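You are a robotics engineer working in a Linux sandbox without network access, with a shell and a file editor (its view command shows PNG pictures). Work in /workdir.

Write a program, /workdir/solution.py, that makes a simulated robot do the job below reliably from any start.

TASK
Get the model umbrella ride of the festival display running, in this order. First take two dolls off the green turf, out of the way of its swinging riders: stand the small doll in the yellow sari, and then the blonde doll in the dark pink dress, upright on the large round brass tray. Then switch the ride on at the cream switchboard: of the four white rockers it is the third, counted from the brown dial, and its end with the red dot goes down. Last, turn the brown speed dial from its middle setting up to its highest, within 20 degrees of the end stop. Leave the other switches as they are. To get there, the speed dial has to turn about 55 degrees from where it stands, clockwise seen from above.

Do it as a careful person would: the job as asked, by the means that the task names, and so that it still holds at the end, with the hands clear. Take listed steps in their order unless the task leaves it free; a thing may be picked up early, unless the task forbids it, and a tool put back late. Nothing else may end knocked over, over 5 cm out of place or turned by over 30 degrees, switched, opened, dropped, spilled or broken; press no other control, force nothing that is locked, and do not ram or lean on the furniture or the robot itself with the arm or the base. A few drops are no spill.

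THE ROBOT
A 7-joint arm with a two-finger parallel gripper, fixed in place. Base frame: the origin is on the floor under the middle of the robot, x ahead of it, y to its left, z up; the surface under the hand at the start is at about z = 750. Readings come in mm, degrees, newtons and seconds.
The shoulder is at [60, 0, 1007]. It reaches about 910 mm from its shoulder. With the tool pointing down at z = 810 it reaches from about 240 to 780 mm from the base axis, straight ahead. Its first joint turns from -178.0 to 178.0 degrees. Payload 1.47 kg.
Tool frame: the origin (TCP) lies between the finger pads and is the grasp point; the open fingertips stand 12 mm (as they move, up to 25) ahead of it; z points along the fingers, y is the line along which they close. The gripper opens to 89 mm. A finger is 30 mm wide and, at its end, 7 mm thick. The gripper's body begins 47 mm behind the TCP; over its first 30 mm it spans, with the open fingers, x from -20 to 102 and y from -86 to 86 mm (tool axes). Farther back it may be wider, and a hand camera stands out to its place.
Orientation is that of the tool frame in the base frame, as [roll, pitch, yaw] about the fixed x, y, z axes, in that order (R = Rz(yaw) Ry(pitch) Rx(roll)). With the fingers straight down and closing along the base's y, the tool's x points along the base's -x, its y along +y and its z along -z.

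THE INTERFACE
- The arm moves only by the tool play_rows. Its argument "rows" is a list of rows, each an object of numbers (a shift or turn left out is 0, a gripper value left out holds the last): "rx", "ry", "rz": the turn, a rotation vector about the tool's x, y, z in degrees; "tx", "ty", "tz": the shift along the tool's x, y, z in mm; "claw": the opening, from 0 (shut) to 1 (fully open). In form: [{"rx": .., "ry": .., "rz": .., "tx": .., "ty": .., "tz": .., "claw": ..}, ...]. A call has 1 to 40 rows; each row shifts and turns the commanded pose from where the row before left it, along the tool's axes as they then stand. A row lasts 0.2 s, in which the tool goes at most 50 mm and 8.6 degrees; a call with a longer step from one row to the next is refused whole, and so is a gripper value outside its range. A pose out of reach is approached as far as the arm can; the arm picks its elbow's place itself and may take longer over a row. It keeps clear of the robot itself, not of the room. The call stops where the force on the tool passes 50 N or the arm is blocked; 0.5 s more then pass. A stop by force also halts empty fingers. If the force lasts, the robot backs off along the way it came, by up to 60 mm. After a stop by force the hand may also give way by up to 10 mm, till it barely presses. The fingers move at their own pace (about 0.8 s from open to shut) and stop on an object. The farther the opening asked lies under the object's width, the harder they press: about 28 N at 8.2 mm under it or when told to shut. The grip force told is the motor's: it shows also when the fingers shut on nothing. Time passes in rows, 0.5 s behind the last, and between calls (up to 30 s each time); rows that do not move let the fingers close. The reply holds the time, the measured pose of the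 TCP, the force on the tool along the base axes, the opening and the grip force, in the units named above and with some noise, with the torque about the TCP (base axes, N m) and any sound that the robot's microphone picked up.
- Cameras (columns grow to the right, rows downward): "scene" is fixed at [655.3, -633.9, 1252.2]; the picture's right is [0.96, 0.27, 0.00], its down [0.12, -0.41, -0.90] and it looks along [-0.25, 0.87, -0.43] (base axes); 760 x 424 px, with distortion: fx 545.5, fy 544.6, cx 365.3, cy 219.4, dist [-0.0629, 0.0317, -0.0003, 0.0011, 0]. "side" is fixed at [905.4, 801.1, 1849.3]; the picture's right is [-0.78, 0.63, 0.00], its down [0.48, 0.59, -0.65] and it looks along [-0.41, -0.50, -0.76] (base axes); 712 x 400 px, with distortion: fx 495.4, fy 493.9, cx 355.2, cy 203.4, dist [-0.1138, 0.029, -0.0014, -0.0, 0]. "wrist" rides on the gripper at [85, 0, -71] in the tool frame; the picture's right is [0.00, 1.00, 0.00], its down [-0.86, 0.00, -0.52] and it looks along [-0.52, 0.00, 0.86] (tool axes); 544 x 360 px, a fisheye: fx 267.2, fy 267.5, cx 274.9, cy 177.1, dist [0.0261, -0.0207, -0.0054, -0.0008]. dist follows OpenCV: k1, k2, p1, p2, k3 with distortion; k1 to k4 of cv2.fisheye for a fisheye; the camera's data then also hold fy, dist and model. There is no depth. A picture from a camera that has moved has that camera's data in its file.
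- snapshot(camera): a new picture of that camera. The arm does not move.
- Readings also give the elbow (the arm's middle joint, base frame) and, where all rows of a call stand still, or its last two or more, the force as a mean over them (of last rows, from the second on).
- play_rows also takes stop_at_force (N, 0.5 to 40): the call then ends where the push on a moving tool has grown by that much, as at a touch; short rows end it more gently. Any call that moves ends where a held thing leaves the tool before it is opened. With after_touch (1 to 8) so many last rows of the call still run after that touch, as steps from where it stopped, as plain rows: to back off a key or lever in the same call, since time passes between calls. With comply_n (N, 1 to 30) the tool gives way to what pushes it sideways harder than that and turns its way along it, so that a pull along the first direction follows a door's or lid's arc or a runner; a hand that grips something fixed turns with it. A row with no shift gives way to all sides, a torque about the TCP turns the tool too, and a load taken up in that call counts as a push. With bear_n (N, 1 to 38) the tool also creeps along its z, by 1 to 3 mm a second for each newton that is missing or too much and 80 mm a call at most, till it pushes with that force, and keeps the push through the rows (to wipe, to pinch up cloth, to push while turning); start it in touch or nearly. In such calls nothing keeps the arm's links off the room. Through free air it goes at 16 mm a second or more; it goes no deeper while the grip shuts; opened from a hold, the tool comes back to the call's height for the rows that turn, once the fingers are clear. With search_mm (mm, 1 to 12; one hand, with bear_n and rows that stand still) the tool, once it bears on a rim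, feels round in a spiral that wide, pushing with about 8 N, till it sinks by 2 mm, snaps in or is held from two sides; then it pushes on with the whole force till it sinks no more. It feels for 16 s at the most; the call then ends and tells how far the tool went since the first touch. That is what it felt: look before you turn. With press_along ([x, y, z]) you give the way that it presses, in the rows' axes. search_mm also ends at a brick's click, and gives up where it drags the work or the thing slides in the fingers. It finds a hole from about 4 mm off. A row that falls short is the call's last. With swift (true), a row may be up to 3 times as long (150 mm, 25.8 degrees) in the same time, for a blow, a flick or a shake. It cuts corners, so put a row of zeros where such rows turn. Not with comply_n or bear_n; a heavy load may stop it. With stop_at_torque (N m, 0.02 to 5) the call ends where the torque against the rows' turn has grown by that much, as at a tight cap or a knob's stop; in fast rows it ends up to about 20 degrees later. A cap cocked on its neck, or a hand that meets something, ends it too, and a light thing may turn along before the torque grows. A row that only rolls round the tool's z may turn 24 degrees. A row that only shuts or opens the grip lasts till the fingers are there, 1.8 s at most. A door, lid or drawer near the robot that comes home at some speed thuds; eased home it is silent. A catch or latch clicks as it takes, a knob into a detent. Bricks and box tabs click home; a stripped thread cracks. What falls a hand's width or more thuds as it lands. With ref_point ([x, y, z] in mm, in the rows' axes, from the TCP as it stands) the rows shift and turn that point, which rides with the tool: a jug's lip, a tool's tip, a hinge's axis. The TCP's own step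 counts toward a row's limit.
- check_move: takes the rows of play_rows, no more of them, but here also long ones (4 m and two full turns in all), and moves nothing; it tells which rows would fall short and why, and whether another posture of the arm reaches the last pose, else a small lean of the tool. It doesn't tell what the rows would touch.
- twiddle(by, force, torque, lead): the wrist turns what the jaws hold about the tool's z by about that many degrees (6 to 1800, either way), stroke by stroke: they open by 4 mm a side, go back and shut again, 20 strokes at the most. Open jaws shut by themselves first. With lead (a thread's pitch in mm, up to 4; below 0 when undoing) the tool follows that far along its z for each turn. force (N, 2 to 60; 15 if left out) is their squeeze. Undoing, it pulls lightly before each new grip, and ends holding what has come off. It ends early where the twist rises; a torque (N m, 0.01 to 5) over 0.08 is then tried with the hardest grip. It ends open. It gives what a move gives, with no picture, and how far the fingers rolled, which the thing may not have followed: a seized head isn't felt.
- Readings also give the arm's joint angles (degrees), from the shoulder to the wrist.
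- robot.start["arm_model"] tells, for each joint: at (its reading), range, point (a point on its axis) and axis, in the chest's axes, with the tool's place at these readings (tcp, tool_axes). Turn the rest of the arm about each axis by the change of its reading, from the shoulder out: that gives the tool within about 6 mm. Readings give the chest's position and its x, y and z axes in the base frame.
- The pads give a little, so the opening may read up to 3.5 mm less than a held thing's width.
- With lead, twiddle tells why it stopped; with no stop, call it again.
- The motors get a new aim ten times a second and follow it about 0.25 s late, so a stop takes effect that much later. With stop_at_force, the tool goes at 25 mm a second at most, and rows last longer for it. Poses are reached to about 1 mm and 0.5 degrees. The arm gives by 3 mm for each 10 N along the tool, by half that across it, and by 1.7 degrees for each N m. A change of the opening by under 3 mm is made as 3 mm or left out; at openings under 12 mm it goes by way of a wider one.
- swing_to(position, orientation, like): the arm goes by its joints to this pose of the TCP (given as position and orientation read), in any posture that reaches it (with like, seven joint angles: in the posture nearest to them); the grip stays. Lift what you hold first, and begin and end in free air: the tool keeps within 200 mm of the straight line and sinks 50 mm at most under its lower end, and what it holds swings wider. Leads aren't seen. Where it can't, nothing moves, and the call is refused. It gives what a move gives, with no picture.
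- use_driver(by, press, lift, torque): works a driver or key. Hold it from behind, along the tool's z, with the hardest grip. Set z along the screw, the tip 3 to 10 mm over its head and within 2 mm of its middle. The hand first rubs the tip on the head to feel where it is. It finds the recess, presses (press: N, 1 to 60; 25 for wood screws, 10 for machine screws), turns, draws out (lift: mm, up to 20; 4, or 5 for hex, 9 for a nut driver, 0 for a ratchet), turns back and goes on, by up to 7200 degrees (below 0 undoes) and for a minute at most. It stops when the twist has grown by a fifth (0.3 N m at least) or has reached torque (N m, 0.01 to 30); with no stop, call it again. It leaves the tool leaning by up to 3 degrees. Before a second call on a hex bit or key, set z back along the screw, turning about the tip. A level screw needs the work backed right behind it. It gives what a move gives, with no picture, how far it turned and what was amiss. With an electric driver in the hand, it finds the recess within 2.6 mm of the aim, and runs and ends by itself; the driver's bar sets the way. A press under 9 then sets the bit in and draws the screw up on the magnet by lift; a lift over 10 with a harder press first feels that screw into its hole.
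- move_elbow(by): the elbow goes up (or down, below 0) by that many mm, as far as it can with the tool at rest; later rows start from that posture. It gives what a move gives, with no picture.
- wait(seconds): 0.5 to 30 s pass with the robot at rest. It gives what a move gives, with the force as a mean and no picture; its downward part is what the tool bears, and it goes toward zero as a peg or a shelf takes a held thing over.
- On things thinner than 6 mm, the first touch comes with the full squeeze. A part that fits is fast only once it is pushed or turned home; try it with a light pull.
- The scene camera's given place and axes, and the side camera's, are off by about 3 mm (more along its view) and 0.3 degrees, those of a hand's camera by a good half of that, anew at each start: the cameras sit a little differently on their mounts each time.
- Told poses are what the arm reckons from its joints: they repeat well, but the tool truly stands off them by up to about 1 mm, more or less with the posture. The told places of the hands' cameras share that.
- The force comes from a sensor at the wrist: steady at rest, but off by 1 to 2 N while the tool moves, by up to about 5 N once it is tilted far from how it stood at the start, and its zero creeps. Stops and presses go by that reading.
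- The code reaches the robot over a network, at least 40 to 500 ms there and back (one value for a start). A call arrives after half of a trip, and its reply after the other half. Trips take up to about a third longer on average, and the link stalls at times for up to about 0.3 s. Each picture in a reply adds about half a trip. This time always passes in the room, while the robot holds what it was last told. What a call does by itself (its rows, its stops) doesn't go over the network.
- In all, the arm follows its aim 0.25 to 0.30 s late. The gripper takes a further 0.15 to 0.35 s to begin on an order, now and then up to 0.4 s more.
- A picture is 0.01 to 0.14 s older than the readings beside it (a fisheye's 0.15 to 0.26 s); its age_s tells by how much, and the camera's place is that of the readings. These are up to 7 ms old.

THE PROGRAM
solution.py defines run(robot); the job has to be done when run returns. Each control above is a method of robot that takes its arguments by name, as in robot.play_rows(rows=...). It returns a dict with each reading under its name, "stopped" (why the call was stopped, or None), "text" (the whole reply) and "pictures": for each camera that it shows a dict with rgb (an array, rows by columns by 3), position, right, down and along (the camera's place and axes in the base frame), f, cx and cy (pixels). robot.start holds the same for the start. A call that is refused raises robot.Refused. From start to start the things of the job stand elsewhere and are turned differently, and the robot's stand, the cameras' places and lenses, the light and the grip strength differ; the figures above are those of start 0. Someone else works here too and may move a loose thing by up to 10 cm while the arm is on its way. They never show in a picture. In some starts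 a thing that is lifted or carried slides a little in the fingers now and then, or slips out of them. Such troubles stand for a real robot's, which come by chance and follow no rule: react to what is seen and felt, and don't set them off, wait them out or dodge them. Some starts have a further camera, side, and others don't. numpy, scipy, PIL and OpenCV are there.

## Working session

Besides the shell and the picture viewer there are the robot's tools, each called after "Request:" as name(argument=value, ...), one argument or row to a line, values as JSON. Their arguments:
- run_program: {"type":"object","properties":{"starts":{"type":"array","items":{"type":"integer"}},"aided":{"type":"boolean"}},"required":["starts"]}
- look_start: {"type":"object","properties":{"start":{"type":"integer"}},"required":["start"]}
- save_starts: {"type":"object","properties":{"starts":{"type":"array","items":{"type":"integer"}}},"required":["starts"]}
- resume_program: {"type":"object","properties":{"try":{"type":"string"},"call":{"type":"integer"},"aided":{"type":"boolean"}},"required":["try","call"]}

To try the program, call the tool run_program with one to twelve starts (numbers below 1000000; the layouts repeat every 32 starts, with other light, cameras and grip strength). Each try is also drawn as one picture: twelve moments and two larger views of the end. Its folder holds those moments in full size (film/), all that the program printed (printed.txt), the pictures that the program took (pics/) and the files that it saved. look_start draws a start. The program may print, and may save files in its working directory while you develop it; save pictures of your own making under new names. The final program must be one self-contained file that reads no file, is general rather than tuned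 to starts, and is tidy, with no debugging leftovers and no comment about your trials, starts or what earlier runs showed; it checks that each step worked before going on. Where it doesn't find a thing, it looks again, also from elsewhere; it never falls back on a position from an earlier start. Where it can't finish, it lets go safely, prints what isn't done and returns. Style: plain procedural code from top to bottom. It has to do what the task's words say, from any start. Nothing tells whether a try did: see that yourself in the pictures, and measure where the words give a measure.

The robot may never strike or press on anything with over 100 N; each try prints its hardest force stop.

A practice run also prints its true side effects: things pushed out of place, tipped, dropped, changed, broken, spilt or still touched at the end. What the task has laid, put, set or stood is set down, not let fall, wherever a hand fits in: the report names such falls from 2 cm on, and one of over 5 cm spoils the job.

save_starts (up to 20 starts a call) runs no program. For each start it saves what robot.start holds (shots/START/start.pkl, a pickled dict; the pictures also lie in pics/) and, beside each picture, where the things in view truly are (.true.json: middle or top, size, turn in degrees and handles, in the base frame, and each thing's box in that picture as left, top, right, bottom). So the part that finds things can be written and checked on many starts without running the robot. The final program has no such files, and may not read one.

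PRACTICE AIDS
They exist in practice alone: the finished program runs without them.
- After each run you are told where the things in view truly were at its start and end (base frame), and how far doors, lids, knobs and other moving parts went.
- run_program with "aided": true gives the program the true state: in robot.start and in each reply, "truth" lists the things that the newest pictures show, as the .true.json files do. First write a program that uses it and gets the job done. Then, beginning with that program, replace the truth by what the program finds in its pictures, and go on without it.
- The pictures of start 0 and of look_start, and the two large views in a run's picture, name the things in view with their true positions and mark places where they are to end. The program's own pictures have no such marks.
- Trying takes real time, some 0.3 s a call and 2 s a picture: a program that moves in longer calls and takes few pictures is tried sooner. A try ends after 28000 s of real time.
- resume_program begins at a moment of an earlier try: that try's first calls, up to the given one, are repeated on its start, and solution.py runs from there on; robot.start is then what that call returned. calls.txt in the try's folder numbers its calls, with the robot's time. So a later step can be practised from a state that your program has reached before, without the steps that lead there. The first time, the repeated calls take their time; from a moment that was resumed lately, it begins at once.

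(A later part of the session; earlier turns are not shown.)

```bash
cd /workdir; cat dev/src/d_plan.py
```

```text
# ---------------------------------------------------------------- planning

def hand_balls(opening):
    """Balls (x, y, z, radius) in the tool frame that cover the hand and wrist."""
    half, tip = opening / 2, fingertip(opening)
    balls = [(90, 0, -78, 25), (60, 0, -110, 14), (-45, 0, -107, 28), (0, 0, -160, 45),
             (0, 0, -205, 50), (0, 0, -247, 50)]
    for side in (-1, 1):
        balls += [(x, side * (half + 5), z, 9) for x in (-8, 8) for z in (tip - 7, tip - 25)]
        balls += [(0, side * (half + 10), -35, 16), (0, side * (0.6 * half + 43), -68, 17),
                  (0, side * 22, -78, 36), (0, side * 15, -115, 40)]
    return np.array(balls, float)


def placed_balls(balls, place, turn):
    """A model's balls (x, y, z, radius) in this pose."""
    return np.array([[*(place + turn @ ball[:3]), ball[3]] for ball in balls])


def doll_balls(dolls):
    """The balls of those dolls whose place is known."""
    heaps = [placed_balls(doll.balls, doll.pose.place, doll.pose.turn) for doll in dolls if doll.pose]
    return np.vstack(heaps + [np.zeros((0, 4))])


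def map_room(ctx, ride_radius):
    """Work out each voxel's distance from the nearest thing that stands about."""
    ground = level_points(GRID_X, GRID_Y, 0.0)
    from_ride = np.linalg.norm(ground[..., :2] - ctx.ride[:2], axis=-1)
    along, across = ((ground - ctx.dial) @ heading(ctx.row + a) for a in (0.0, 90.0))
    heights = np.max([ctx.heights, 1045.0 * (from_ride < ride_radius), 1095.0 * (from_ride < 55.0),
                      815.0 * ((np.abs(along - 100.0) < 150.0) & (np.abs(across) < 60.0))], 0)
    ctx.room = ndimage.distance_transform_edt(GRID_Z > heights[..., None], sampling=CELL) - CELL / 2


def clearance(ctx, dolls, centres, radii):
    """Gap between each ball and the obstacles, among which these dolls count."""
    index = (centres.reshape(-1, 3) - [GRID_X[0], GRID_Y[0], GRID_Z[0]]) / CELL
    gap = ndimage.map_coordinates(ctx.room, index.T, order=1, mode="nearest")
    gap = gap.reshape(centres.shape[:-1]) + np.maximum(centres[..., 2] - GRID_Z[-1], 0)
    for *centre, radius in doll_balls(dolls):
        gap = np.minimum(gap, np.linalg.norm(centres - centre, axis=-1) - radius)
    return gap - radii


def hand_clearance(ctx, dolls, places, axes, opening, load=None):
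    """Least gap of the hand and its load (balls in the tool frame) in each pose."""
    hand = hand_balls(opening)
    balls = hand if load is None else np.vstack([hand, load])
    centres = places[..., None, :] + balls[:, :3] @ np.swapaxes(axes, -1, -2)
    floor = np.where(over_tray(ctx, centres, 12.0) & ~over_tray(ctx, centres, -28.0), TRAY_RIM_Z, TURF_Z)
    above_floor = (centres[..., 2] - balls[:, 3] - floor)[..., :len(hand)].min(-1)
    return np.minimum(np.minimum(clearance(ctx, dolls, centres, balls[:, 3]),
                                 column_clearance(ctx, centres, balls[:, 3])).min(-1),
                      3.0 * above_floor)


def column_clearance(ctx, centres, radii):
    """Gap between each ball and the robot's own column."""
    beside = np.linalg.norm(centres[..., :2] - ctx.shoulder[:2], axis=-1) - 75.0
    return np.maximum(beside, centres[..., 2] - ctx.shoulder[2] - 60.0) - radii


def arm_clearance(ctx, dolls, postures, opening, load=None):
    """Least gap of forearm, hand and load in each posture."""
    points, _, places, axes = forward(ctx, postures.reshape(-1, 7))
    shares = np.linspace(0, 1, 6)[:, None]
    forearm = points[:, 3:4] * (1 - shares) + points[:, 5:6] * shares
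    gap = np.min([clearance(ctx, dolls, forearm, 62.0), column_clearance(ctx, forearm, 62.0),
                  forearm[..., 2] - 62.0 - TRAY_RIM_Z], (0, 2))
    gap = np.minimum(gap, hand_clearance(ctx, dolls, places, axes, opening, load))
    return gap.reshape(postures.shape[:-1])


def crowding(gap):
    """Cost of a gap: nothing when wide, steep when narrow."""
    return (np.maximum(45.0 - gap, 0) / 12.0) ** 2 + 2.0 * np.maximum(8.0 - gap, 0)


def strain(ctx, postures):
    """Cost of a stretched or folded elbow and of joints near their ends."""
    low, high = np.array(ctx.robot.start["arm_model"]["range"]).T
    to_end = np.minimum(postures - low, high - postures).min(-1)
    return (np.maximum(22.0 - to_end, 0) / 8.0) ** 2 \
        + (np.maximum(60.0 - postures[..., 3], 0) / 12.0) ** 2


def rank_poses(ctx, dolls, places, axes, opening, load=None, back=0.0):
    """Cost of being in each pose, and back from it along the fingers; inf if it is not possible."""
    postures, short = easy_postures(ctx, places, axes)
    gap, cost = arm_clearance(ctx, dolls, postures, opening, load), strain(ctx, postures)
    if back:
        behind, missed = inverse(ctx, postures, places - back * axes[:, :, 2], axes, 8)
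        gap = np.minimum(gap, arm_clearance(ctx, dolls, behind, opening))
        cost, short = np.maximum(cost, strain(ctx, behind)), np.maximum(short, missed)
    cost = cost + crowding(gap) + np.abs(postures - ctx.joints).max(1) / 150.0
    return np.where((short < 1.0) & (gap > 0.0), cost, np.inf)


def rank_routes(ctx, dolls, routes, load=None):
    """Cost of each route (a list of poses) from the present pose; inf if it is not possible."""
    paths = [interpolate([(ctx.place, ctx.axes)] + route, 25.0, 5.0) for route in routes]
    postures, short = trace(ctx, np.tile(ctx.joints, (len(paths), 1)), paths)
    gaps = arm_clearance(ctx, dolls, postures, ctx.opening, load)
    steps = np.abs(np.diff(postures, axis=1)).max(-1)
    cost = crowding(gaps.min(1)) + 0.05 * (crowding(gaps[:, 1:]) * (steps > 0.05)).sum(1) \
        + strain(ctx, postures[:, 1:]).max(1) + steps.sum(1) / 100.0 + (steps.max(1) / 15.0) ** 2
    clear = gaps.min(1) >= np.minimum(4.0, np.minimum(gaps[:, 0], gaps[:, -1]) - 4.0)
    return np.where(clear & (short < 3.0), cost, np.inf)


def best_route(ctx, routes, costs):
    """The cheapest route that the robot says it can follow, or None."""
    for k in np.argsort(costs)[:12]:
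        if np.isfinite(costs[k]) and can_move(ctx, routes[k]):
            return routes[k]
    return None


def crossings(start, goal):
    """Ways across from start to goal, straight or round a bend: the three poses of each."""
    (p0, r0), (p1, r1) = start, goal
    across = np.cross(UP, p1 - p0)
    across /= max(np.linalg.norm(across), 1.0)
    turn = wrap(bearing(r1[:, 1]) - bearing(r0[:, 1]))
    ways = []
    for bend in (0.0, -60.0, 60.0, -130.0, 130.0, -210.0, 210.0):
        for swung in (turn, turn - 360.0 * np.sign(turn))[:1 + (abs(turn) > 120.0)]:
            halves = [about(UP, swung / 2) @ r0, about(UP, -swung / 2) @ r1]
            middle = Rotation.from_matrix(halves).mean().as_matrix()
            ways.append([start, ((p0 + p1) / 2 + bend * across, middle), goal])
    return ways


def low_route(ctx, dolls, way, load):
    """The way with a load, raised only where something has to be passed over; and what that costs."""
    path = [way[0]] + interpolate(way, 30.0, 10.0)
    places, axes = np.array([p for p, _ in path]), np.array([r for _, r in path])
    lifts = np.arange(0.0, 241.0, 20.0)
    raised = places[:, None] + lifts[:, None] * UP
    costs = crowding(hand_clearance(ctx, dolls, raised, axes[:, None], ctx.opening, load)) + lifts / 25.0
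    climbs = (np.abs(lifts - lifts[:, None]) / 40.0) ** 2
    for k in range(len(path) - 2, -1, -1):
        costs[k] += (costs[k + 1] + climbs).min(1)
    levels = [np.argmin(costs[0])]
    for row in costs[1:]:
        levels.append(np.argmin(row + climbs[levels[-1]]))
    route = [(raised[k, level], axes[k]) for k, level in enumerate(levels)]
    return route + [way[-1]], lifts[levels].max() / 40.0 + lifts[levels].sum() / 400.0


def route_to(ctx, dolls, goal):
    """A clear route for the empty hand: straight, or up, across and down."""
    start = (ctx.place, ctx.axes)
    routes = [[goal]]
    for z in (1000.0, 1090.0, TRAVEL_Z):
        ends = [(np.array([*place[:2], max(z, place[2])]), axes) for place, axes in (start, goal)]
        routes += [way + [goal] for way in crossings(*ends)]
    return best_route(ctx, routes, rank_routes(ctx, dolls, routes))


def high_pose(ctx, azimuth, radius=430.0, tilt=38.0):
    """A pose well above everything, with the camera looking down."""
    place = ctx.shoulder + radius * heading(azimuth)
    return np.array([*place[:2], TRAVEL_Z + (radius - 430.0) / 10.0]), tool_axes(azimuth, tilt)


def withdraw(ctx):
    """Take the empty hand up above everything."""
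    if ctx.place[2] > TRAVEL_Z - 25.0:
        return
    goals = [high_pose(ctx, bearing(ctx.place - ctx.shoulder)),
             (np.array([*ctx.place[:2], TRAVEL_Z]), ctx.axes)]
    routes = (route_to(ctx, ctx.dolls, goal) for goal in goals)
    go(ctx, next(filter(None, routes), goals[1:]))


def travel(ctx, place, axes):
    """Bring the empty hand to a pose, if need be by way of a fresh posture high up."""
    route = route_to(ctx, ctx.dolls, (place, axes))
    if route is None:
        withdraw(ctx)
        swing(ctx, *high_pose(ctx, bearing(place - ctx.shoulder)))
        route = route_to(ctx, ctx.dolls, (place, axes))
    if route is None:
        raise Trouble(f"there is no clear way to {place.round()}")
    go(ctx, route)


def viewpoints(ctx, target, distance, elevation, earlier):
    """Poses from which the camera sees the target, the best first and unlike the earlier views."""
    grid = np.array(np.meshgrid(np.arange(0, 360, 20), [-12, 0, 12], [1.0, 1.3], np.arange(-75, 76, 15),
                                [15, 30, 45, 60])).reshape(5, -1).T
    side, higher, farther, turn, tilt = grid.T
    slope = np.radians(elevation + higher)
    outward = np.array([heading(a) for a in side]) * np.cos(slope)[:, None] + np.outer(np.sin(slope), UP)
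    eyes = target + distance * farther[:, None] * outward
    axes = np.array([tool_axes(*a) for a in zip(bearing((eyes - ctx.shoulder).T) + turn, tilt)])
    right, down, ahead = (-outward[:, None] @ axes @ ctx.camera_axes)[:, 0].T
    sideways, upward = np.degrees(np.arctan2([right, -down], ahead))
    cost = (sideways / 30.0) ** 2 + ((upward - 8.0) / 12.0) ** 2 + (higher / 12.0) ** 2 \
        + 6.0 * (farther - 1.0) + (turn / 75.0) ** 2
    for view in earlier:
        before = (view.eye - target) / np.linalg.norm(view.eye - target)
        cost += np.maximum(42.0 - np.degrees(np.arccos(np.minimum(outward @ before, 1.0))), 0) / 4.0
    keep = (np.abs(sideways) < 38.0) & (upward > -4.0) & (upward < 22.0)
    eyes, axes, outward, cost = eyes[keep], axes[keep], outward[keep], cost[keep]
    sight = target + outward[:, None] * np.linspace(70.0, distance, 8)[:, None]
    cost += 0.5 * crowding(clearance(ctx, [], sight, 0.0).min(1))
    places = eyes - axes @ ctx.camera
    cost += rank_poses(ctx, ctx.dolls, places, axes, FULL_OPENING)
    return [(places[k], axes[k]) for k in np.argsort(cost)[:4] if np.isfinite(cost[k])]
```

```bash
cd /workdir; cat dev/src/e_task.py; cat dev/spy.py
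```

```text
# ---------------------------------------------------------------- looking

def look(ctx):
    rest(ctx)
    return make_view(ctx, ctx.robot.snapshot(camera="wrist")["pictures"]["wrist"])


def look_at(ctx, target, distance, elevation, earlier=()):
    """Go where the target is well seen, and take a view."""
    for place, axes in viewpoints(ctx, target, distance, elevation, earlier):
        route = route_to(ctx, ctx.dolls, (place, axes))
        if route:
            go(ctx, route)
            return look(ctx)
    withdraw(ctx)
    swing(ctx, *high_pose(ctx, bearing(target - ctx.shoulder) + 12.0 * len(earlier)))
    return look(ctx)


def sweep(ctx, stations):
    """Views of the whole table from high up."""
    views = []
    for station in stations:
        swing(ctx, *high_pose(ctx, *station))
        views.append(look(ctx))
    return views


def sighting(ctx, doll, views, middle, radius, may_lie=True):
    """The doll's pose within the radius of a middle, standing or lying, or None."""
    others = doll_balls([other for other in ctx.dolls if other is not doll])
    views = [SimpleNamespace(**{**vars(view), "valid": view.valid & ~covered(view, others)})
             for view in views]
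    spots = spots_near(ctx, middle, radius)
    if len(spots) == 0:
        return None
    pose = locate(ctx, views, doll.balls, spots)
    if may_lie:
        fallen = locate(ctx, views, doll.balls, spots, lying=True)
        same = np.linalg.norm(middle_of(fallen) - middle_of(pose)) < 130.0
        better = fallen.total > 1.05 * pose.total if same else fallen.fitness > pose.fitness
        if better and not is_upright(fallen):
            pose = fallen
    return pose if pose.fitness > (1.0 if ctx.turf[cell_of(pose.place)] else 0.4) else None


def middle_of(pose):
    return pose.place + 85.0 * pose.turn[:, 2]


def is_upright(pose):
    return pose.turn[2, 2] > np.cos(np.radians(30.0))


def survey(ctx):
    """Find everything that the job needs and map what stands in the way."""
    go(ctx, [(np.array([*ctx.place[:2], TRAVEL_Z]), ctx.axes)])
    views = []
    for stations in SWEEPS:
        views += sweep(ctx, stations)
        balance_white(ctx, views)
        ctx.turf = map_turf(views)
        ctx.tray = find_tray(views)
        ctx.dial = find_dial(ctx, views, np.arange(200.0, 1000.0, 3.0), np.arange(-850.0, 950.0, 3.0))
        if ctx.tray is None or ctx.dial is None:
            missing = "the tray" if ctx.tray is None else "the dial"
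            continue
        ride = locate(ctx, views, CANOPY_BALLS, spots_near(ctx, ctx.shoulder, REACH))
        missing = "the ride" if ride.fitness < 0.5 else None
        for doll in ctx.dolls:
            doll.pose = sighting(ctx, doll, views, ctx.shoulder, REACH, may_lie=False)
            missing = missing if doll.pose else doll.name
        if not missing:
            break
    else:
        raise Trouble(f"{missing} is not to be found")
    ctx.ride, ctx.row = ride.place, find_row(views, ctx.dial)
    board = board_points(ctx.dial, ctx.row, np.arange(-15.0, 221.0, 39.0), np.array([-25.0, 25.0]), 778.0)
    known = np.vstack([doll_balls(ctx.dolls), np.insert(board.reshape(-1, 3), 3, 40.0, axis=1)])
    ctx.heights = map_heights(ctx, views, known)
    map_room(ctx, RIDE_RADIUS)


def find_again(ctx, doll, middle, radius):
    """Look for a doll round a middle, from several sides, and then all over the table."""
    target, views = np.array([*middle[:2], TURF_Z + 70.0]), []
    for k in range(3):
        views.append(look_at(ctx, target, 220.0 + radius, 50.0, views))
        pose = sighting(ctx, doll, views, middle, radius) if k else None
        if pose:
            doll.pose = pose
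            return
    for stations in SWEEPS:
        withdraw(ctx)
        views += sweep(ctx, stations)
        doll.pose = sighting(ctx, doll, views, ctx.shoulder, REACH)
        if doll.pose:
            return
    raise Trouble(f"{doll.name} is not to be found")


def check_tray(ctx, views):
    """Take the tray's place from these views, or look for it again."""
    for _ in range(3):
        tray = find_tray(views)
        if tray is not None and np.linalg.norm(tray - ctx.tray) < 200.0:
            ctx.tray = tray
            return
        views = views + [look_at(ctx, ctx.tray, 420.0, 65.0, views)]
    raise Trouble("the tray is not to be found")


# ---------------------------------------------------------------- dolls

def others_than(ctx, doll):
    return [other for other in ctx.dolls if other is not doll]


def grip_point(doll):
    return doll.pose.place + doll.pose.turn @ doll.hold


def plan_grasp(ctx, doll):
    """Tool axes for taking a standing doll."""
    point = grip_point(doll)
    turns, tilts = np.array(np.meshgrid(np.arange(-90, 91, 10), np.arange(20, 71, 10))).reshape(2, -1)
    axes = np.array([tool_axes(bearing(point - ctx.shoulder) + a, t) for a, t in zip(turns, tilts)])
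    cost = rank_poses(ctx, others_than(ctx, doll), np.tile(point, (len(axes), 1)), axes,
                      FULL_OPENING, back=STAND_OFF)
    cost += (turns / 60.0) ** 2 + ((tilts - 33.0) / 22.0) ** 2
    cost += (axes[:, :, 1] @ doll.pose.turn @ doll.awkward) ** 2
    if not np.isfinite(cost.min()):
        raise Trouble(f"there is no room to take {doll.name}")
    return axes[np.argmin(cost)]


def close_on(ctx, doll):
    """Close the fingers bit by bit till they hold firmly; whether they have the doll."""
    asked = doll.widths[1]
    while asked > 0.0:
        grip(ctx, asked)
        if ctx.squeeze > 12.0 or ctx.opening > asked + 11.0:
            break
        asked -= 4.0 if ctx.squeeze > 0.6 else 6.0
    if not doll.soft:
        grip(ctx, ctx.opening - 12.0)
    return holds(ctx, doll)


def holds(ctx, doll):
    return doll.widths[0] < ctx.opening < doll.widths[1] + 3.0 and ctx.squeeze > 3.0


def let_go(ctx):
    """Open slowly and draw the fingers back."""
    claws = np.linspace(ctx.opening / FULL_OPENING, 1.0, 14).clip(0.0, 1.0)
    note(ctx, ctx.robot.play_rows(rows=[{"claw": claw} for claw in claws.tolist()] + [{}]))
    ctx.held = None
    for way in (-STAND_OFF * ctx.axes[:, 2], STAND_OFF * UP):
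        if can_move(ctx, [(ctx.place + way, ctx.axes)]):
            go(ctx, [(ctx.place + way, ctx.axes)], step=15.0)
            return


def approach(ctx, doll):
    """Bring the open fingers round the doll, looking on the way; False if it is not where it was."""
    axes, views = plan_grasp(ctx, doll), []
    for back, up in ((STAND_OFF + 50.0, 30.0), (STAND_OFF, 0.0)):
        point = grip_point(doll)
        travel(ctx, point - back * axes[:, 2] + up * UP, axes)
        views.append(look(ctx))
        pose = sighting(ctx, doll, views, middle_of(doll.pose), 45.0, may_lie=False)
        if pose is None or np.linalg.norm(pose.place - doll.pose.place) > 15.0:
            return False
        doll.pose = pose
    point = grip_point(doll)
    go(ctx, [(point - STAND_OFF * axes[:, 2], axes)])
    return not move(ctx, [(point, axes)], step=5.0, stop_at_force=6.0)


def take(ctx, doll):
    """Grasp the doll and lift it a little; whether it hangs firmly in the fingers."""
    if not approach(ctx, doll):
        return False
    if not close_on(ctx, doll):
        let_go(ctx)
        return False
    ctx.held = SimpleNamespace(place=(doll.pose.place - ctx.place) @ ctx.axes,
                               turn=ctx.axes.T @ doll.pose.turn)
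    width = ctx.opening
    stopped = move(ctx, [(ctx.place + CARRY_LIFT * UP, ctx.axes)], step=6.0)
    rest(ctx)
    if stopped or not holds(ctx, doll) or abs(ctx.opening - width) > 5.0:
        set_down(ctx, doll)
        return False
    return True


def held_foot(ctx):
    return ctx.place + ctx.axes @ ctx.held.place


def tray_slots(ctx, doll):
    """Places on the tray for the doll that leave room for the other one."""
    other = others_than(ctx, doll)[0].pose.place
    if over_tray(ctx, other):
        return [ctx.tray + 50.0 * heading(bearing(ctx.tray - other) + a) for a in (-20.0, 0.0, 20.0)]
    side = bearing(ctx.tray - ctx.shoulder) + 90.0
    side += 180.0 * (heading(side) @ (other - ctx.tray) > 0)
    return [ctx.tray + 46.0 * heading(side + a) for a in (-20.0, 0.0, 20.0)]


def carry(ctx, doll, slots):
    """Carry the doll, low, to above one of the slots; False if it was lost on the way."""
    others, load = others_than(ctx, doll), placed_balls(doll.balls, ctx.held.place, ctx.held.turn)
    axes = np.array([about(UP, turn) @ ctx.axes for turn in range(-180, 180, 15) for _ in slots])
    places = np.tile(slots, (24, 1)) - axes @ ctx.held.place
    costs = rank_poses(ctx, others, places, axes, FULL_OPENING, load, back=STAND_OFF)
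    routes, extras = [], []
    for k in np.argsort(costs)[:6]:
        for way in crossings((ctx.place, ctx.axes), (places[k] + CARRY_LIFT * UP, axes[k])):
            route, cost = low_route(ctx, others, way, load)
            routes.append(route)
            extras.append(cost + costs[k])
    route = best_route(ctx, routes, rank_routes(ctx, others, routes, load) + extras)
    if route is None:
        raise Trouble(f"there is no clear way to carry {doll.name}")
    for k in range(0, len(route), 8):
        if move(ctx, route[k:k + 8], step=15.0, turn=5.0) or not holds(ctx, doll):
            return False
    return True


def set_down(ctx, doll):
    """Lower what the fingers hold till it stands, and let go."""
    foot = held_foot(ctx)
    place = np.array([*foot[:2], ground_height(ctx, foot)])
    doll.pose = SimpleNamespace(place=place, turn=ctx.axes @ ctx.held.turn)
    if ctx.squeeze > 1.5 and ctx.opening > 8.0:
        rest(ctx)
        move(ctx, [(ctx.place + place - foot - 1.5 * UP, ctx.axes)], step=2.0, stop_at_force=2.5)
    let_go(ctx)


def bring_to_tray(ctx, doll):
    """Carry the held doll over the tray, following the tray if that has been moved."""
    for _ in range(3):
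        if not carry(ctx, doll, tray_slots(ctx, doll)):
            return
        tray = find_tray([look(ctx)])
        if tray is None or not 12.0 < np.linalg.norm(tray - ctx.tray) < 200.0:
            return
        ctx.tray = tray


def stands_on_tray(ctx, doll):
    return is_upright(doll.pose) and over_tray(ctx, doll.pose.place, -38.0)


def stand_on_tray(ctx, doll):
    """Move one doll to the tray, as often as it takes."""
    for _ in range(8):
        if not is_upright(doll.pose):
            raise Trouble(f"{doll.name} has fallen over")
        if take(ctx, doll):
            bring_to_tray(ctx, doll)
            set_down(ctx, doll)
        find_again(ctx, doll, middle_of(doll.pose), 130.0)
        if stands_on_tray(ctx, doll):
            return
    raise Trouble(f"{doll.name} would not stand on the tray")


# ---------------------------------------------------------------- switch and dial

def read_board(ctx):
    """Look closely at the board: the dial's place is renewed and the rockers' marks returned."""
    views = []
    for _ in range(5):
        views.append(look_at(ctx, ctx.dial + 100.0 * heading(ctx.row), 230.0, 78.0, views))
        dial = close_dial(ctx, views[-1])
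        marks = None if dial is None else find_marks(views[-1], dial, ctx.row)
        if marks is not None:
            ctx.dial = dial
            return marks
    raise Trouble("the rockers' red marks are not to be seen")


def close_dial(ctx, view):
    span = np.arange(-60.0, 60.0, 0.7)
    return find_dial(ctx, [view], ctx.dial[0] + span, ctx.dial[1] + span)


def ride_turns(ctx):
    """Whether the riders change their places between pictures."""
    middle = ctx.ride + 125.0 * UP
    views = [look_at(ctx, middle, 430.0, 42.0), look(ctx), look(ctx)]
    riders = covered(views[0], [(*middle, 95.0)]) & views[0].valid
    changes = [np.abs(view.colour[..., 2] - views[0].colour[..., 2])[riders] for view in views[1:]]
    return riders.any() and max((change > 0.3).mean() for change in changes) > 0.05


def press_rocker(ctx, point):
    """Push down on the point with an edge of the shut fingers, till it clicks."""
    azimuths, tilts = np.array(np.meshgrid([ctx.row - 90.0, ctx.row + 90.0], [15, 22, 30])).reshape(2, -1)
    axes = np.array([tool_axes(*pair) for pair in zip(azimuths, tilts)])
    places = point - axes @ [-15.0, 0.0, fingertip(0.0)]
    cost = rank_poses(ctx, ctx.dolls, places + 30.0 * UP, axes, 0.0) + tilts / 10.0
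    if not np.isfinite(cost.min()):
        raise Trouble("the rocker is out of reach")
    place, axes = places[np.argmin(cost)], axes[np.argmin(cost)]
    travel(ctx, place + 70.0 * UP, axes)
    grip(ctx, 0.0)
    go(ctx, [(place + 12.0 * UP, axes)], step=15.0)
    rest(ctx)
    unloaded = ctx.force[2]
    move(ctx, [(place - 8.0 * UP, axes)], step=1.5, stop_at_force=2.0)
    for depth in np.arange(2.0, 20.0, 1.5):
        stopped = move(ctx, [(ctx.place - depth * UP, axes)], step=2.0)
        if stopped or "click" in str(ctx.reply.get("heard")) or ctx.force[2] - unloaded > 42.0:
            break
    go(ctx, [(place + 70.0 * UP, axes)], step=15.0)
    grip(ctx, FULL_OPENING)


def switch_on(ctx):
    map_room(ctx, SWING_RADIUS)
    for _ in range(3):
        mark = read_board(ctx)[2]
        red_end = heading(ctx.row + 90.0)
        red_end *= np.sign((mark - ctx.dial) @ red_end)
        press_rocker(ctx, mark - 2.0 * red_end)
        if ride_turns(ctx):
            return
    raise Trouble("the ride does not start")


def read_dial(ctx):
    """Look closely at the dial: its place is renewed and its pointer's azimuth returned."""
    views = []
    for _ in range(4):
        views.append(look_at(ctx, ctx.dial, 185.0, 84.0, views))
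        dial = close_dial(ctx, views[-1])
        pointer = None if dial is None else read_pointer(views[-1], dial)
        if pointer is not None:
            ctx.dial = dial
            return pointer
    raise Trouble("the dial's pointer is not to be seen")


def twist_dial(ctx, angle):
    """Pinch the dial and turn it clockwise by the angle."""
    opening = 2.0 * DIAL_RADIUS + 24.0
    turns, tilts = np.array(np.meshgrid(np.arange(-45, 46, 15), [8, 15, 22])).reshape(2, -1)
    outward = bearing(ctx.dial - ctx.shoulder)
    cost = (turns / 45.0) ** 2 + tilts / 10.0
    for share in (-0.5, 0.5):
        axes = np.array([tool_axes(outward + a + share * angle, t) for a, t in zip(turns, tilts)])
        places = ctx.dial + 2.0 * UP - 10.0 * axes[:, :, 2]
        cost = cost + rank_poses(ctx, ctx.dolls, places + 30.0 * UP, axes, opening)
    if not np.isfinite(cost.min()):
        raise Trouble("the dial is out of reach")
    place, axes = places[np.argmin(cost)], axes[np.argmin(cost)]
    grip(ctx, opening)
    travel(ctx, place - 60.0 * axes[:, 2], axes)
    if not move(ctx, [(place, axes)], step=5.0, stop_at_force=6.0):
        grip(ctx, 0.0)
        if abs(ctx.opening - 2.0 * DIAL_RADIUS) < 6.0:
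            arm, axes = ctx.place - ctx.dial, ctx.axes
            spins = [about(UP, -a) for a in np.linspace(0.0, angle, 18)[1:]]
            move(ctx, [(ctx.dial + spin @ arm, spin @ axes) for spin in spins], stop_at_torque=1.0)
        grip(ctx, opening)
    go(ctx, [(ctx.place - 60.0 * ctx.axes[:, 2], ctx.axes)], step=15.0)
    grip(ctx, FULL_OPENING)


def turn_up(ctx):
    middle_setting, turned = read_dial(ctx), 0.0
    for _ in range(4):
        twist_dial(ctx, DIAL_TURN - turned)
        turned = wrap(middle_setting - read_dial(ctx))
        if turned > DIAL_TURN - 8.0:
            return
    raise Trouble(f"the dial has only turned {turned:.0f} degrees")


# ---------------------------------------------------------------- the job

def run(robot):
    ctx = connect(robot)
    sari = SimpleNamespace(name="the doll in the yellow sari", balls=SARI_BALLS, pose=None, soft=True,
                           hold=np.array([3.0, 1.0, 132.0]), widths=(14.0, 60.0), awkward=np.zeros(3))
    blonde = SimpleNamespace(name="the blonde doll", balls=BLONDE_BALLS, pose=None, soft=False,
                             hold=np.array([-8.0, 2.0, 145.0]), widths=(50.0, 78.0),
                             awkward=1.8 * heading(20.0))
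    ctx.dolls, ctx.held = [sari, blonde], None
    to_do = ["standing the sari doll on the tray", "standing the blonde doll on the tray",
             "switching the ride on", "turning the dial up"]
    try:
        survey(ctx)
        for doll in ctx.dolls:
            stand_on_tray(ctx, doll)
            to_do.pop(0)
        switch_on(ctx)
        to_do.pop(0)
        turn_up(ctx)
        to_do.pop(0)
        withdraw(ctx)
    except (Trouble, robot.Refused) as trouble:
        print(f"Stopped: {trouble}. Not done: {', '.join(to_do) or 'nothing'}.")


# ---- development logging (not part of the final program)
import pickle, time, traceback, functools
_OUT=[]; _PICS=[]; _S=SimpleNamespace(ctx=None,truth={},depth=0,clock=0)
def _say(s): _OUT.append(f"{_S.clock:6.1f} "+"  "*_S.depth+s)
def _t(n):
    t=_S.truth.get(n)
    return '' if not t else f"[{n[:2]} {t['centre'][0]:.0f},{t['centre'][1]:.0f},{t['foot_top_z'][0]:.0f} y{t['yaw']:.0f} t{t['tilt']}]"
def _fmt(x):
    if isinstance(x,SimpleNamespace):
        if hasattr(x,'fitness'): return f"pose({(x.place+85*x.turn[:,2]).round()} y{bearing(x.turn[:,0]):.0f} t{np.degrees(np.arccos(min(x.turn[2,2],1))):.0f} q{x.fitness:.2f} tot{x.total:.0f})"
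        if hasattr(x,'eye'): return f"view{len(_PICS)-1}"
        return ''
    if isinstance(x,np.ndarray): return str(x.round(1).tolist()) if x.size<=3 else (f"az{bearing(x[:,1])-90:.0f} tilt{np.degrees(np.arccos(-x[2,2])):.0f}" if x.shape==(3,3) else str(x[-2].round(1).tolist()))
    return str(x)[:80]
def _wrap(name,state):
    f=globals()[name]
    @functools.wraps(f)
    def g(*a,**k):
        if a and hasattr(a[0],'robot'): _S.ctx=a[0]
        _S.depth+=1; t0=time.process_time()
        try: r=f(*a,**k)
        except Exception as e:
            _S.depth-=1; _say(f"{name} RAISED {e!r}"[:200]); raise
        _S.depth-=1; c=_S.ctx; d=[x for x in a if hasattr(x,'widths')]
        n={'the blonde doll':'blonde doll'}.get(d[0].name,'yellow sari doll') if d else None
        _say(f"{name} -> {_fmt(r)}"+(f" tcp{c.place.round().tolist()} w{c.opening} g{c.squeeze} Fz{c.force[2]}" if state else '')+(' '+_t(n) if n else '')+(f" cpu{time.process_time()-t0:.0f}" if time.process_time()-t0>6 else ''))
        return r
    globals()[name]=g
for _n in 'locate sighting find_tray plan_grasp ride_turns read_board read_dial find_marks close_dial look_at held_pose'.split():
    if _n in globals() and _n!='locate': _wrap(_n,False)
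for _n in 'approach close_on take carry set_down let_go find_again press_rocker twist_dial withdraw survey stand_up turn_upright lay_down'.split():
    if _n in globals(): _wrap(_n,True)
class _Spy:
    def __init__(s,r): s._r=r; s.start=r.start; s.Refused=r.Refused; s.n=0
    def __getattr__(s,n):
        def call(**k):
            r=getattr(s._r,n)(**k); s.n+=1; _S.clock=r.get('clock',_S.clock)
            for t in r.get('truth') or []: _S.truth[t['name']]=t
            if r.get('stopped') or r.get('heard'): _say(f"! call{s.n} {str(r.get('stopped'))[:70]} heard={r.get('heard')} z={r['position'][2]} F={r['wrist_force']} w={r['gripper_width']} {_t('yellow sari doll')}{_t('blonde doll')}")
            if n=='snapshot':
                c=_S.ctx; _PICS.append(dict(tag=str(len(_PICS)),cam=k['camera'],pic=r['pictures'][k['camera']],truth=r.get('truth'),place=c.place,axes=c.axes,opening=c.opening,call=s.n))
            return r
        return call
_run=run
def run(robot):
    try: _run(_Spy(robot))
    except Exception: _say(traceback.format_exc()); raise
    finally:
        open('log.txt','w').write('\n'.join(_OUT)+'\n'); pickle.dump(_PICS,open('log.pkl','wb'))
        pickle.dump({k:v for k,v in vars(_S.ctx).items() if k not in('robot','room','reply')},open('ctx.pkl','wb'))
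```

Request:
run_program(
  starts=[1,2,3,4,6,7],
  aided=true,
)

```text
start 1: the program ran to its end; ended at 283 s after 201 calls; force stops 0; side effects: none; picture: runs/015_start1/film.png
truly, at the start (base frame, mm): yellow sari doll middle [656.0, 614.0, 841.0], turned -142.0 degrees; large brass tray middle [317.0, 358.0, 760.0], turned 5.0 degrees; blonde doll middle [849.0, 289.0, 842.0], turned 164.0 degrees; umbrella switch middle [574.0, 68.0, 802.0], turned to -0.0 degrees (shut 0.0, open 24.0); speed dial middle [575.0, -93.0, 813.0], turned to 60.0 degrees (shut 0.0, open 120.0); lights switch middle [576.0, -26.0, 802.0], turned to 24.0 degrees (shut 0.0, open 24.0); carousel switch middle [574.0, 21.0, 802.0], turned to -0.0 degrees (shut 0.0, open 24.0); sponge middle [300.0, -140.0, 766.0]; ride switchboard plug middle [596.0, -370.0, 835.0], turned -90.0 degrees; ride switchboard cord middle [569.0, -274.0, 765.0]; spray bottle trigger middle [412.0, -485.0, 975.0], turned to -0.0 degrees (shut 0.0, open 20.0); swing switch middle [575.0, 115.0, 802.0], turned to -0.0 degrees (shut 0.0, open 24.0); spray bottle middle [400.0, -450.0, 885.0], turned 110.0 degrees
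truly, at the end (base frame, mm): yellow sari doll middle [291.0, 392.0, 839.0], turned 130.0 degrees; large brass tray middle [317.0, 358.0, 760.0], turned 5.0 degrees; blonde doll middle [348.0, 315.0, 840.0], turned -156.0 degrees; umbrella switch middle [576.0, 68.0, 802.0], turned to 24.0 degrees (shut 0.0, open 24.0); speed dial middle [575.0, -93.0, 813.0], turned to 114.5 degrees (shut 0.0, open 120.0); lights switch middle [576.0, -26.0, 802.0], turned to 24.0 degrees (shut 0.0, open 24.0); carousel switch middle [574.0, 21.0, 802.0], turned to -0.0 degrees (shut 0.0, open 24.0); swing switch middle [575.0, 115.0, 802.0], turned to -0.0 degrees (shut 0.0, open 24.0)
truly, parts that move: umbrella switch turns from 0 (shut) to 24 (open) degrees: -0 at the start, -0 to 24 on the way, 24 at the end; speed dial turns from 0 (shut) to 120 (open) degrees: 60 at the start, 60 to 114.5 on the way, 114.5 at the end; lights switch turns from 0 (shut) to 24 (open) degrees: 24 at the start, 24 to 24 on the way, 24 at the end; carousel switch turns from 0 (shut) to 24 (open) degrees: -0 at the start, -0 to -0 on the way, -0 at the end; spray bottle trigger turns from 0 (shut) to 20 (open) degrees: -0 at the start, -0 to -0 on the way, -0 at the end; swing switch turns from 0 (shut) to 24 (open) degrees: -0 at the start, -0 to -0 on the way, -0 at the end; umbrella ride canopy turns from 0 (shut) to 360 (open) degrees: -0 at the start, -0 to 1977.3 on the way, 1977.3 at the end; rose-frocked doll rider turns from -70 (shut) to 70 (open) degrees: -0 at the start, -0.8 to 3.2 on the way, 3.2 at the end

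start 2: the program ran to its end; ended at 226 s after 157 calls; force stops 0; side effects: none; picture: runs/015_start2/film.png
truly, at the start (base frame, mm): yellow sari doll middle [622.0, 311.0, 841.0], turned -40.0 degrees; large brass tray middle [302.0, -194.0, 760.0], turned -93.0 degrees; blonde doll middle [883.0, -120.0, 842.0], turned -26.0 degrees; umbrella switch middle [574.0, -332.0, 802.0], turned to -0.0 degrees (shut 0.0, open 24.0); speed dial middle [575.0, -493.0, 813.0], turned to 60.0 degrees (shut 0.0, open 120.0); swing switch middle [574.0, -285.0, 802.0], turned to -0.0 degrees (shut 0.0, open 24.0); carousel switch middle [574.0, -379.0, 802.0], turned to -0.0 degrees (shut 0.0, open 24.0); lights switch middle [576.0, -426.0, 802.0], turned to 24.0 degrees (shut 0.0, open 24.0); small potted plant middle [573.0, -51.0, 825.0], turned -90.0 degrees
truly, at the end (base frame, mm): yellow sari doll middle [269.0, -230.0, 839.0], turned -20.0 degrees; large brass tray middle [302.0, -194.0, 760.0], turned -93.0 degrees; blonde doll middle [326.0, -147.0, 840.0], turned -177.0 degrees; umbrella switch middle [574.0, -332.0, 802.0], turned to -0.0 degrees (shut 0.0, open 24.0); speed dial middle [575.0, -493.0, 813.0], turned to 60.0 degrees (shut 0.0, open 120.0); blonde doll's right arm middle [357.0, -128.0, 849.0], turned to 61.9 degrees (shut 0.0, open 130.0); blonde doll's left arm middle [304.0, -146.0, 839.0], turned to 6.0 degrees (shut 0.0, open 130.0); canopy tassel middle [767.0, 67.0, 1005.0], turned to 0.0 degrees (shut -60.0, open 60.0); small potted plant middle [573.0, -51.0, 825.0], turned -90.0 degrees; umbrella ride canopy middle [812.0, 119.0, 1041.0], turned to -0.0 degrees (shut 0.0, open 360.0)
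truly, parts that move: umbrella switch turns from 0 (shut) to 24 (open) degrees: -0 at the start, -0 to -0 on the way, -0 at the end; speed dial turns from 0 (shut) to 120 (open) degrees: 60 at the start, 60 to 60 on the way, 60 at the end; swing switch turns from 0 (shut) to 24 (open) degrees: -0 at the start, -0 to -0 on the way, -0 at the end; carousel switch turns from 0 (shut) to 24 (open) degrees: -0 at the start, -0 to -0 on the way, -0 at the end; lights switch turns from 0 (shut) to 24 (open) degrees: 24 at the start, 24 to 24 on the way, 24 at the end; canopy tassel turns from -60 (shut) to 60 (open) degrees: 0 at the start, 0 to 0 on the way, 0 at the end; umbrella ride canopy turns from 0 (shut) to 360 (open) degrees: -0 at the start, -0 to -0 on the way, -0 at the end; rose-frocked doll rider turns from -70 (shut) to 70 (open) degrees: -0 at the start, -0 to -0 on the way, -0 at the end
Stopped: no way to [ 372. -180. 1173.] (it found no way there; nothing moved). Not done: standing the blonde doll on the tray, switching the ride on, turning the dial up.

start 3: the program ran to its end; ended at 119 s after 79 calls; force stops 1, the hardest at 50 N; side effects: doll pink is still touched; picture: runs/015_start3/film.png
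truly, at the start (base frame, mm): yellow sari doll middle [544.0, 532.0, 841.0], turned -77.0 degrees; large brass tray middle [371.0, 136.0, 760.0], turned 11.0 degrees; blonde doll middle [876.0, 310.0, 842.0], turned 134.0 degrees; umbrella switch middle [574.0, 18.0, 802.0], turned to -0.0 degrees (shut 0.0, open 24.0); speed dial middle [575.0, -143.0, 813.0], turned to 60.0 degrees (shut 0.0, open 120.0)
truly, at the end (base frame, mm): yellow sari doll middle [374.0, 191.0, 839.0], turned -157.0 degrees; large brass tray middle [371.0, 136.0, 760.0], turned 11.0 degrees; blonde doll middle [882.0, 306.0, 874.0], turned 137.0 degrees; umbrella switch middle [574.0, 18.0, 802.0], turned to -0.0 degrees (shut 0.0, open 24.0); speed dial middle [575.0, -143.0, 813.0], turned to 60.0 degrees (shut 0.0, open 120.0); blonde doll's right arm middle [917.0, 297.0, 886.0], turned to 62.0 degrees (shut 0.0, open 130.0); blonde doll's left arm middle [868.0, 323.0, 871.0], turned to 6.0 degrees (shut 0.0, open 130.0); floral-frocked doll rider middle [833.0, 403.0, 868.0], turned to -0.0 degrees (shut -70.0, open 70.0); canopy tassel middle [818.0, 400.0, 1008.0], turned to 0.0 degrees (shut -60.0, open 60.0); canopy tassel middle [866.0, 426.0, 1008.0], turned to 0.0 degrees (shut -60.0, open 60.0); canopy tassel middle [767.0, 417.0, 1005.0], turned to 0.0 degrees (shut -60.0, open 60.0); grey-frocked doll rider middle [881.0, 469.0, 868.0], turned to -0.0 degrees (shut -70.0, open 70.0); rose-frocked doll rider middle [756.0, 428.0, 868.0], turned to -0.0 degrees (shut -70.0, open 70.0); umbrella ride canopy middle [812.0, 469.0, 1041.0], turned to -0.0 degrees (shut 0.0, open 360.0); black-hatted doll rider middle [833.0, 534.0, 884.0], turned to 0.0 degrees (shut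 -70.0, open 70.0); blue-frocked doll rider middle [756.0, 509.0, 868.0], turned to -0.0 degrees (shut -70.0, open 70.0)
truly, parts that move: umbrella switch turns from 0 (shut) to 24 (open) degrees: -0 at the start, -0 to -0 on the way, -0 at the end; speed dial turns from 0 (shut) to 120 (open) degrees: 60 at the start, 60 to 60 on the way, 60 at the end; spray bottle trigger turns from 0 (shut) to 20 (open) degrees: -0 at the start, -0 to -0 on the way, -0 at the end; lights switch turns from 0 (shut) to 24 (open) degrees: 24 at the start, 24 to 24 on the way, 24 at the end; carousel switch turns from 0 (shut) to 24 (open) degrees: -0 at the start, -0 to -0 on the way, -0 at the end; swing switch turns from 0 (shut) to 24 (open) degrees: -0 at the start, -0 to -0 on the way, -0 at the end; umbrella ride canopy turns from 0 (shut) to 360 (open) degrees: -0 at the start, -0 to -0 on the way, -0 at the end; blue-frocked doll rider turns from -70 (shut) to 70 (open) degrees: -0 at the start, -0 to -0 on the way, -0 at the end
Stopped: there is no clear way to carry the blonde doll. Not done: standing the blonde doll on the tray, switching the ride on, turning the dial up.

start 4: the program ran to its end; ended at 221 s after 144 calls; force stops 0; side effects: none; picture: runs/015_start4/film.png
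truly, at the start (base frame, mm): yellow sari doll middle [711.0, 444.0, 841.0], turned 100.0 degrees; large brass tray middle [357.0, -144.0, 760.0], turned -96.0 degrees; blonde doll middle [859.0, -115.0, 842.0], turned -80.0 degrees; umbrella switch middle [624.0, -282.0, 802.0], turned to -0.0 degrees (shut 0.0, open 24.0); speed dial middle [625.0, -443.0, 813.0], turned to 60.0 degrees (shut 0.0, open 120.0); small potted plant middle [623.0, 35.0, 825.0], turned -90.0 degrees; umbrella ride canopy middle [862.0, 169.0, 1041.0], turned to -0.0 degrees (shut 0.0, open 360.0)
truly, at the end (base frame, mm): yellow sari doll middle [354.0, -183.0, 839.0], turned -34.0 degrees; large brass tray middle [357.0, -144.0, 760.0], turned -96.0 degrees; blonde doll middle [359.0, -94.0, 840.0], turned -141.0 degrees; umbrella switch middle [625.0, -282.0, 802.0], turned to 24.0 degrees (shut 0.0, open 24.0); speed dial middle [625.0, -443.0, 813.0], turned to 114.3 degrees (shut 0.0, open 120.0); blonde doll's left arm middle [340.0, -106.0, 839.0], turned to 6.0 degrees (shut 0.0, open 130.0); blonde doll's right arm middle [373.0, -60.0, 849.0], turned to 61.9 degrees (shut 0.0, open 130.0); swing switch middle [624.0, -235.0, 802.0], turned to -0.0 degrees (shut 0.0, open 24.0); carousel switch middle [624.0, -329.0, 802.0], turned to -0.0 degrees (shut 0.0, open 24.0)
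truly, parts that move: umbrella switch turns from 0 (shut) to 24 (open) degrees: -0 at the start, -0 to 24 on the way, 24 at the end; speed dial turns from 0 (shut) to 120 (open) degrees: 60 at the start, 60 to 114.3 on the way, 114.3 at the end; umbrella ride canopy turns from 0 (shut) to 360 (open) degrees: -0 at the start, -0 to 2069.7 on the way, 2069.7 at the end; swing switch turns from 0 (shut) to 24 (open) degrees: -0 at the start, -0 to -0 on the way, -0 at the end; canopy tassel turns from -60 (shut) to 60 (open) degrees: 0 at the start, 0 to 2.2 on the way, 2.2 at the end; blue-frocked doll rider turns from -70 (shut) to 70 (open) degrees: -0 at the start, -0 to 3.2 on the way, 3.2 at the end; rose-frocked doll rider turns from -70 (shut) to 70 (open) degrees: -0 at the start, -0 to 3.2 on the way, 3.2 at the end; black-hatted doll rider turns from -70 (shut) to 70 (open) degrees: 0 at the start, 0 to 3.6 on the way, 3.6 at the end

start 6: the program ran to its end; ended at 97 s after 133 calls; force stops 0; side effects: none; picture: runs/015_start6/film.png
truly, at the start (base frame, mm): yellow sari doll middle [609.0, 333.0, 841.0], turned 124.0 degrees; large brass tray middle [298.0, 103.0, 760.0], turned 177.0 degrees; blonde doll middle [779.0, 6.0, 842.0], turned 38.0 degrees; umbrella switch middle [574.0, -232.0, 802.0], turned to -0.0 degrees (shut 0.0, open 24.0); speed dial middle [575.0, -393.0, 813.0], turned to 60.0 degrees (shut 0.0, open 120.0); sponge middle [300.0, -440.0, 766.0]; carousel switch middle [574.0, -279.0, 802.0], turned to -0.0 degrees (shut 0.0, open 24.0); lights switch middle [575.0, -326.0, 802.0], turned to 24.0 degrees (shut 0.0, open 24.0); swing switch middle [574.0, -185.0, 802.0], turned to -0.0 degrees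 (shut 0.0, open 24.0)
truly, at the end (base frame, mm): yellow sari doll middle [308.0, 150.0, 839.0], turned -149.0 degrees; large brass tray middle [298.0, 103.0, 760.0], turned 177.0 degrees; blonde doll middle [779.0, 6.0, 842.0], turned 38.0 degrees; umbrella switch middle [574.0, -232.0, 802.0], turned to -0.0 degrees (shut 0.0, open 24.0); speed dial middle [575.0, -393.0, 813.0], turned to 60.0 degrees (shut 0.0, open 120.0); small potted plant middle [535.0, -14.0, 825.0], turned -90.0 degrees; swing switch middle [574.0, -185.0, 802.0], turned to -0.0 degrees (shut 0.0, open 24.0); carousel switch middle [574.0, -279.0, 802.0], turned to -0.0 degrees (shut 0.0, open 24.0); sponge middle [300.0, -440.0, 766.0]
truly, parts that move: umbrella switch turns from 0 (shut) to 24 (open) degrees: -0 at the start, -0 to -0 on the way, -0 at the end; speed dial turns from 0 (shut) to 120 (open) degrees: 60 at the start, 60 to 60 on the way, 60 at the end; carousel switch turns from 0 (shut) to 24 (open) degrees: -0 at the start, -0 to -0 on the way, -0 at the end; lights switch turns from 0 (shut) to 24 (open) degrees: 24 at the start, 24 to 24 on the way, 24 at the end; swing switch turns from 0 (shut) to 24 (open) degrees: -0 at the start, -0 to -0 on the way, -0 at the end; canopy tassel turns from -60 (shut) to 60 (open) degrees: 0 at the start, 0 to 0 on the way, 0 at the end; blonde doll's right arm turns from 0 (shut) to 130 (open) degrees: 62 at the start, 62 to 62 on the way, 62 at the end; canopy tassel turns from -60 (shut) to 60 (open) degrees: 0 at the start, 0 to 0 on the way, 0 at the end
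Stopped: the arm did not get to [ 267.  -53. 1180.] (None). Not done: standing the sari doll on the tray, standing the blonde doll on the tray, switching the ride on, turning the dial up.

start 7: the program ran to its end; ended at 234 s after 144 calls; force stops 0; side effects: doll pink tipped; doll pink is still touched; picture: runs/015_start7/film.png
truly, at the start (base frame, mm): yellow sari doll middle [629.0, 541.0, 841.0], turned 128.0 degrees; large brass tray middle [338.0, 129.0, 760.0], turned -16.0 degrees; blonde doll middle [865.0, 137.0, 842.0], turned -35.0 degrees; umbrella switch middle [574.0, -32.0, 802.0], turned to -0.0 degrees (shut 0.0, open 24.0); speed dial middle [575.0, -193.0, 813.0], turned to 60.0 degrees (shut 0.0, open 120.0); carousel switch middle [574.0, -79.0, 802.0], turned to -0.0 degrees (shut 0.0, open 24.0); lights switch middle [575.0, -126.0, 802.0], turned to 24.0 degrees (shut 0.0, open 24.0); swing switch middle [574.0, 15.0, 802.0], turned to -0.0 degrees (shut 0.0, open 24.0); sponge middle [300.0, -240.0, 766.0]
truly, at the end (base frame, mm): yellow sari doll middle [320.0, 170.0, 839.0], turned 67.0 degrees; large brass tray middle [338.0, 129.0, 760.0], turned -16.0 degrees; blonde doll middle [229.0, -61.0, 770.0], turned -57.0 degrees; umbrella switch middle [574.0, -32.0, 802.0], turned to -0.0 degrees (shut 0.0, open 24.0); speed dial middle [575.0, -193.0, 813.0], turned to 60.0 degrees (shut 0.0, open 120.0); lights switch middle [575.0, -126.0, 802.0], turned to 24.0 degrees (shut 0.0, open 24.0); carousel switch middle [574.0, -79.0, 802.0], turned to -0.0 degrees (shut 0.0, open 24.0); spray bottle trigger middle [412.0, -585.0, 975.0], turned to -0.0 degrees (shut 0.0, open 20.0)
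truly, parts that move: umbrella switch turns from 0 (shut) to 24 (open) degrees: -0 at the start, -0 to -0 on the way, -0 at the end; speed dial turns from 0 (shut) to 120 (open) degrees: 60 at the start, 60 to 60 on the way, 60 at the end; carousel switch turns from 0 (shut) to 24 (open) degrees: -0 at the start, -0 to -0 on the way, -0 at the end; lights switch turns from 0 (shut) to 24 (open) degrees: 24 at the start, 24 to 24 on the way, 24 at the end; swing switch turns from 0 (shut) to 24 (open) degrees: -0 at the start, -0 to -0 on the way, -0 at the end; canopy tassel turns from -60 (shut) to 60 (open) degrees: 0 at the start, 0 to 0 on the way, 0 at the end; umbrella ride canopy turns from 0 (shut) to 360 (open) degrees: -0 at the start, -0 to -0 on the way, -0 at the end; blue-frocked doll rider turns from -70 (shut) to 70 (open) degrees: -0 at the start, -0 to -0 on the way, -0 at the end
Stopped: the blonde doll has fallen over. Not done: standing the blonde doll on the tray, switching the ride on, turning the dial up.
```

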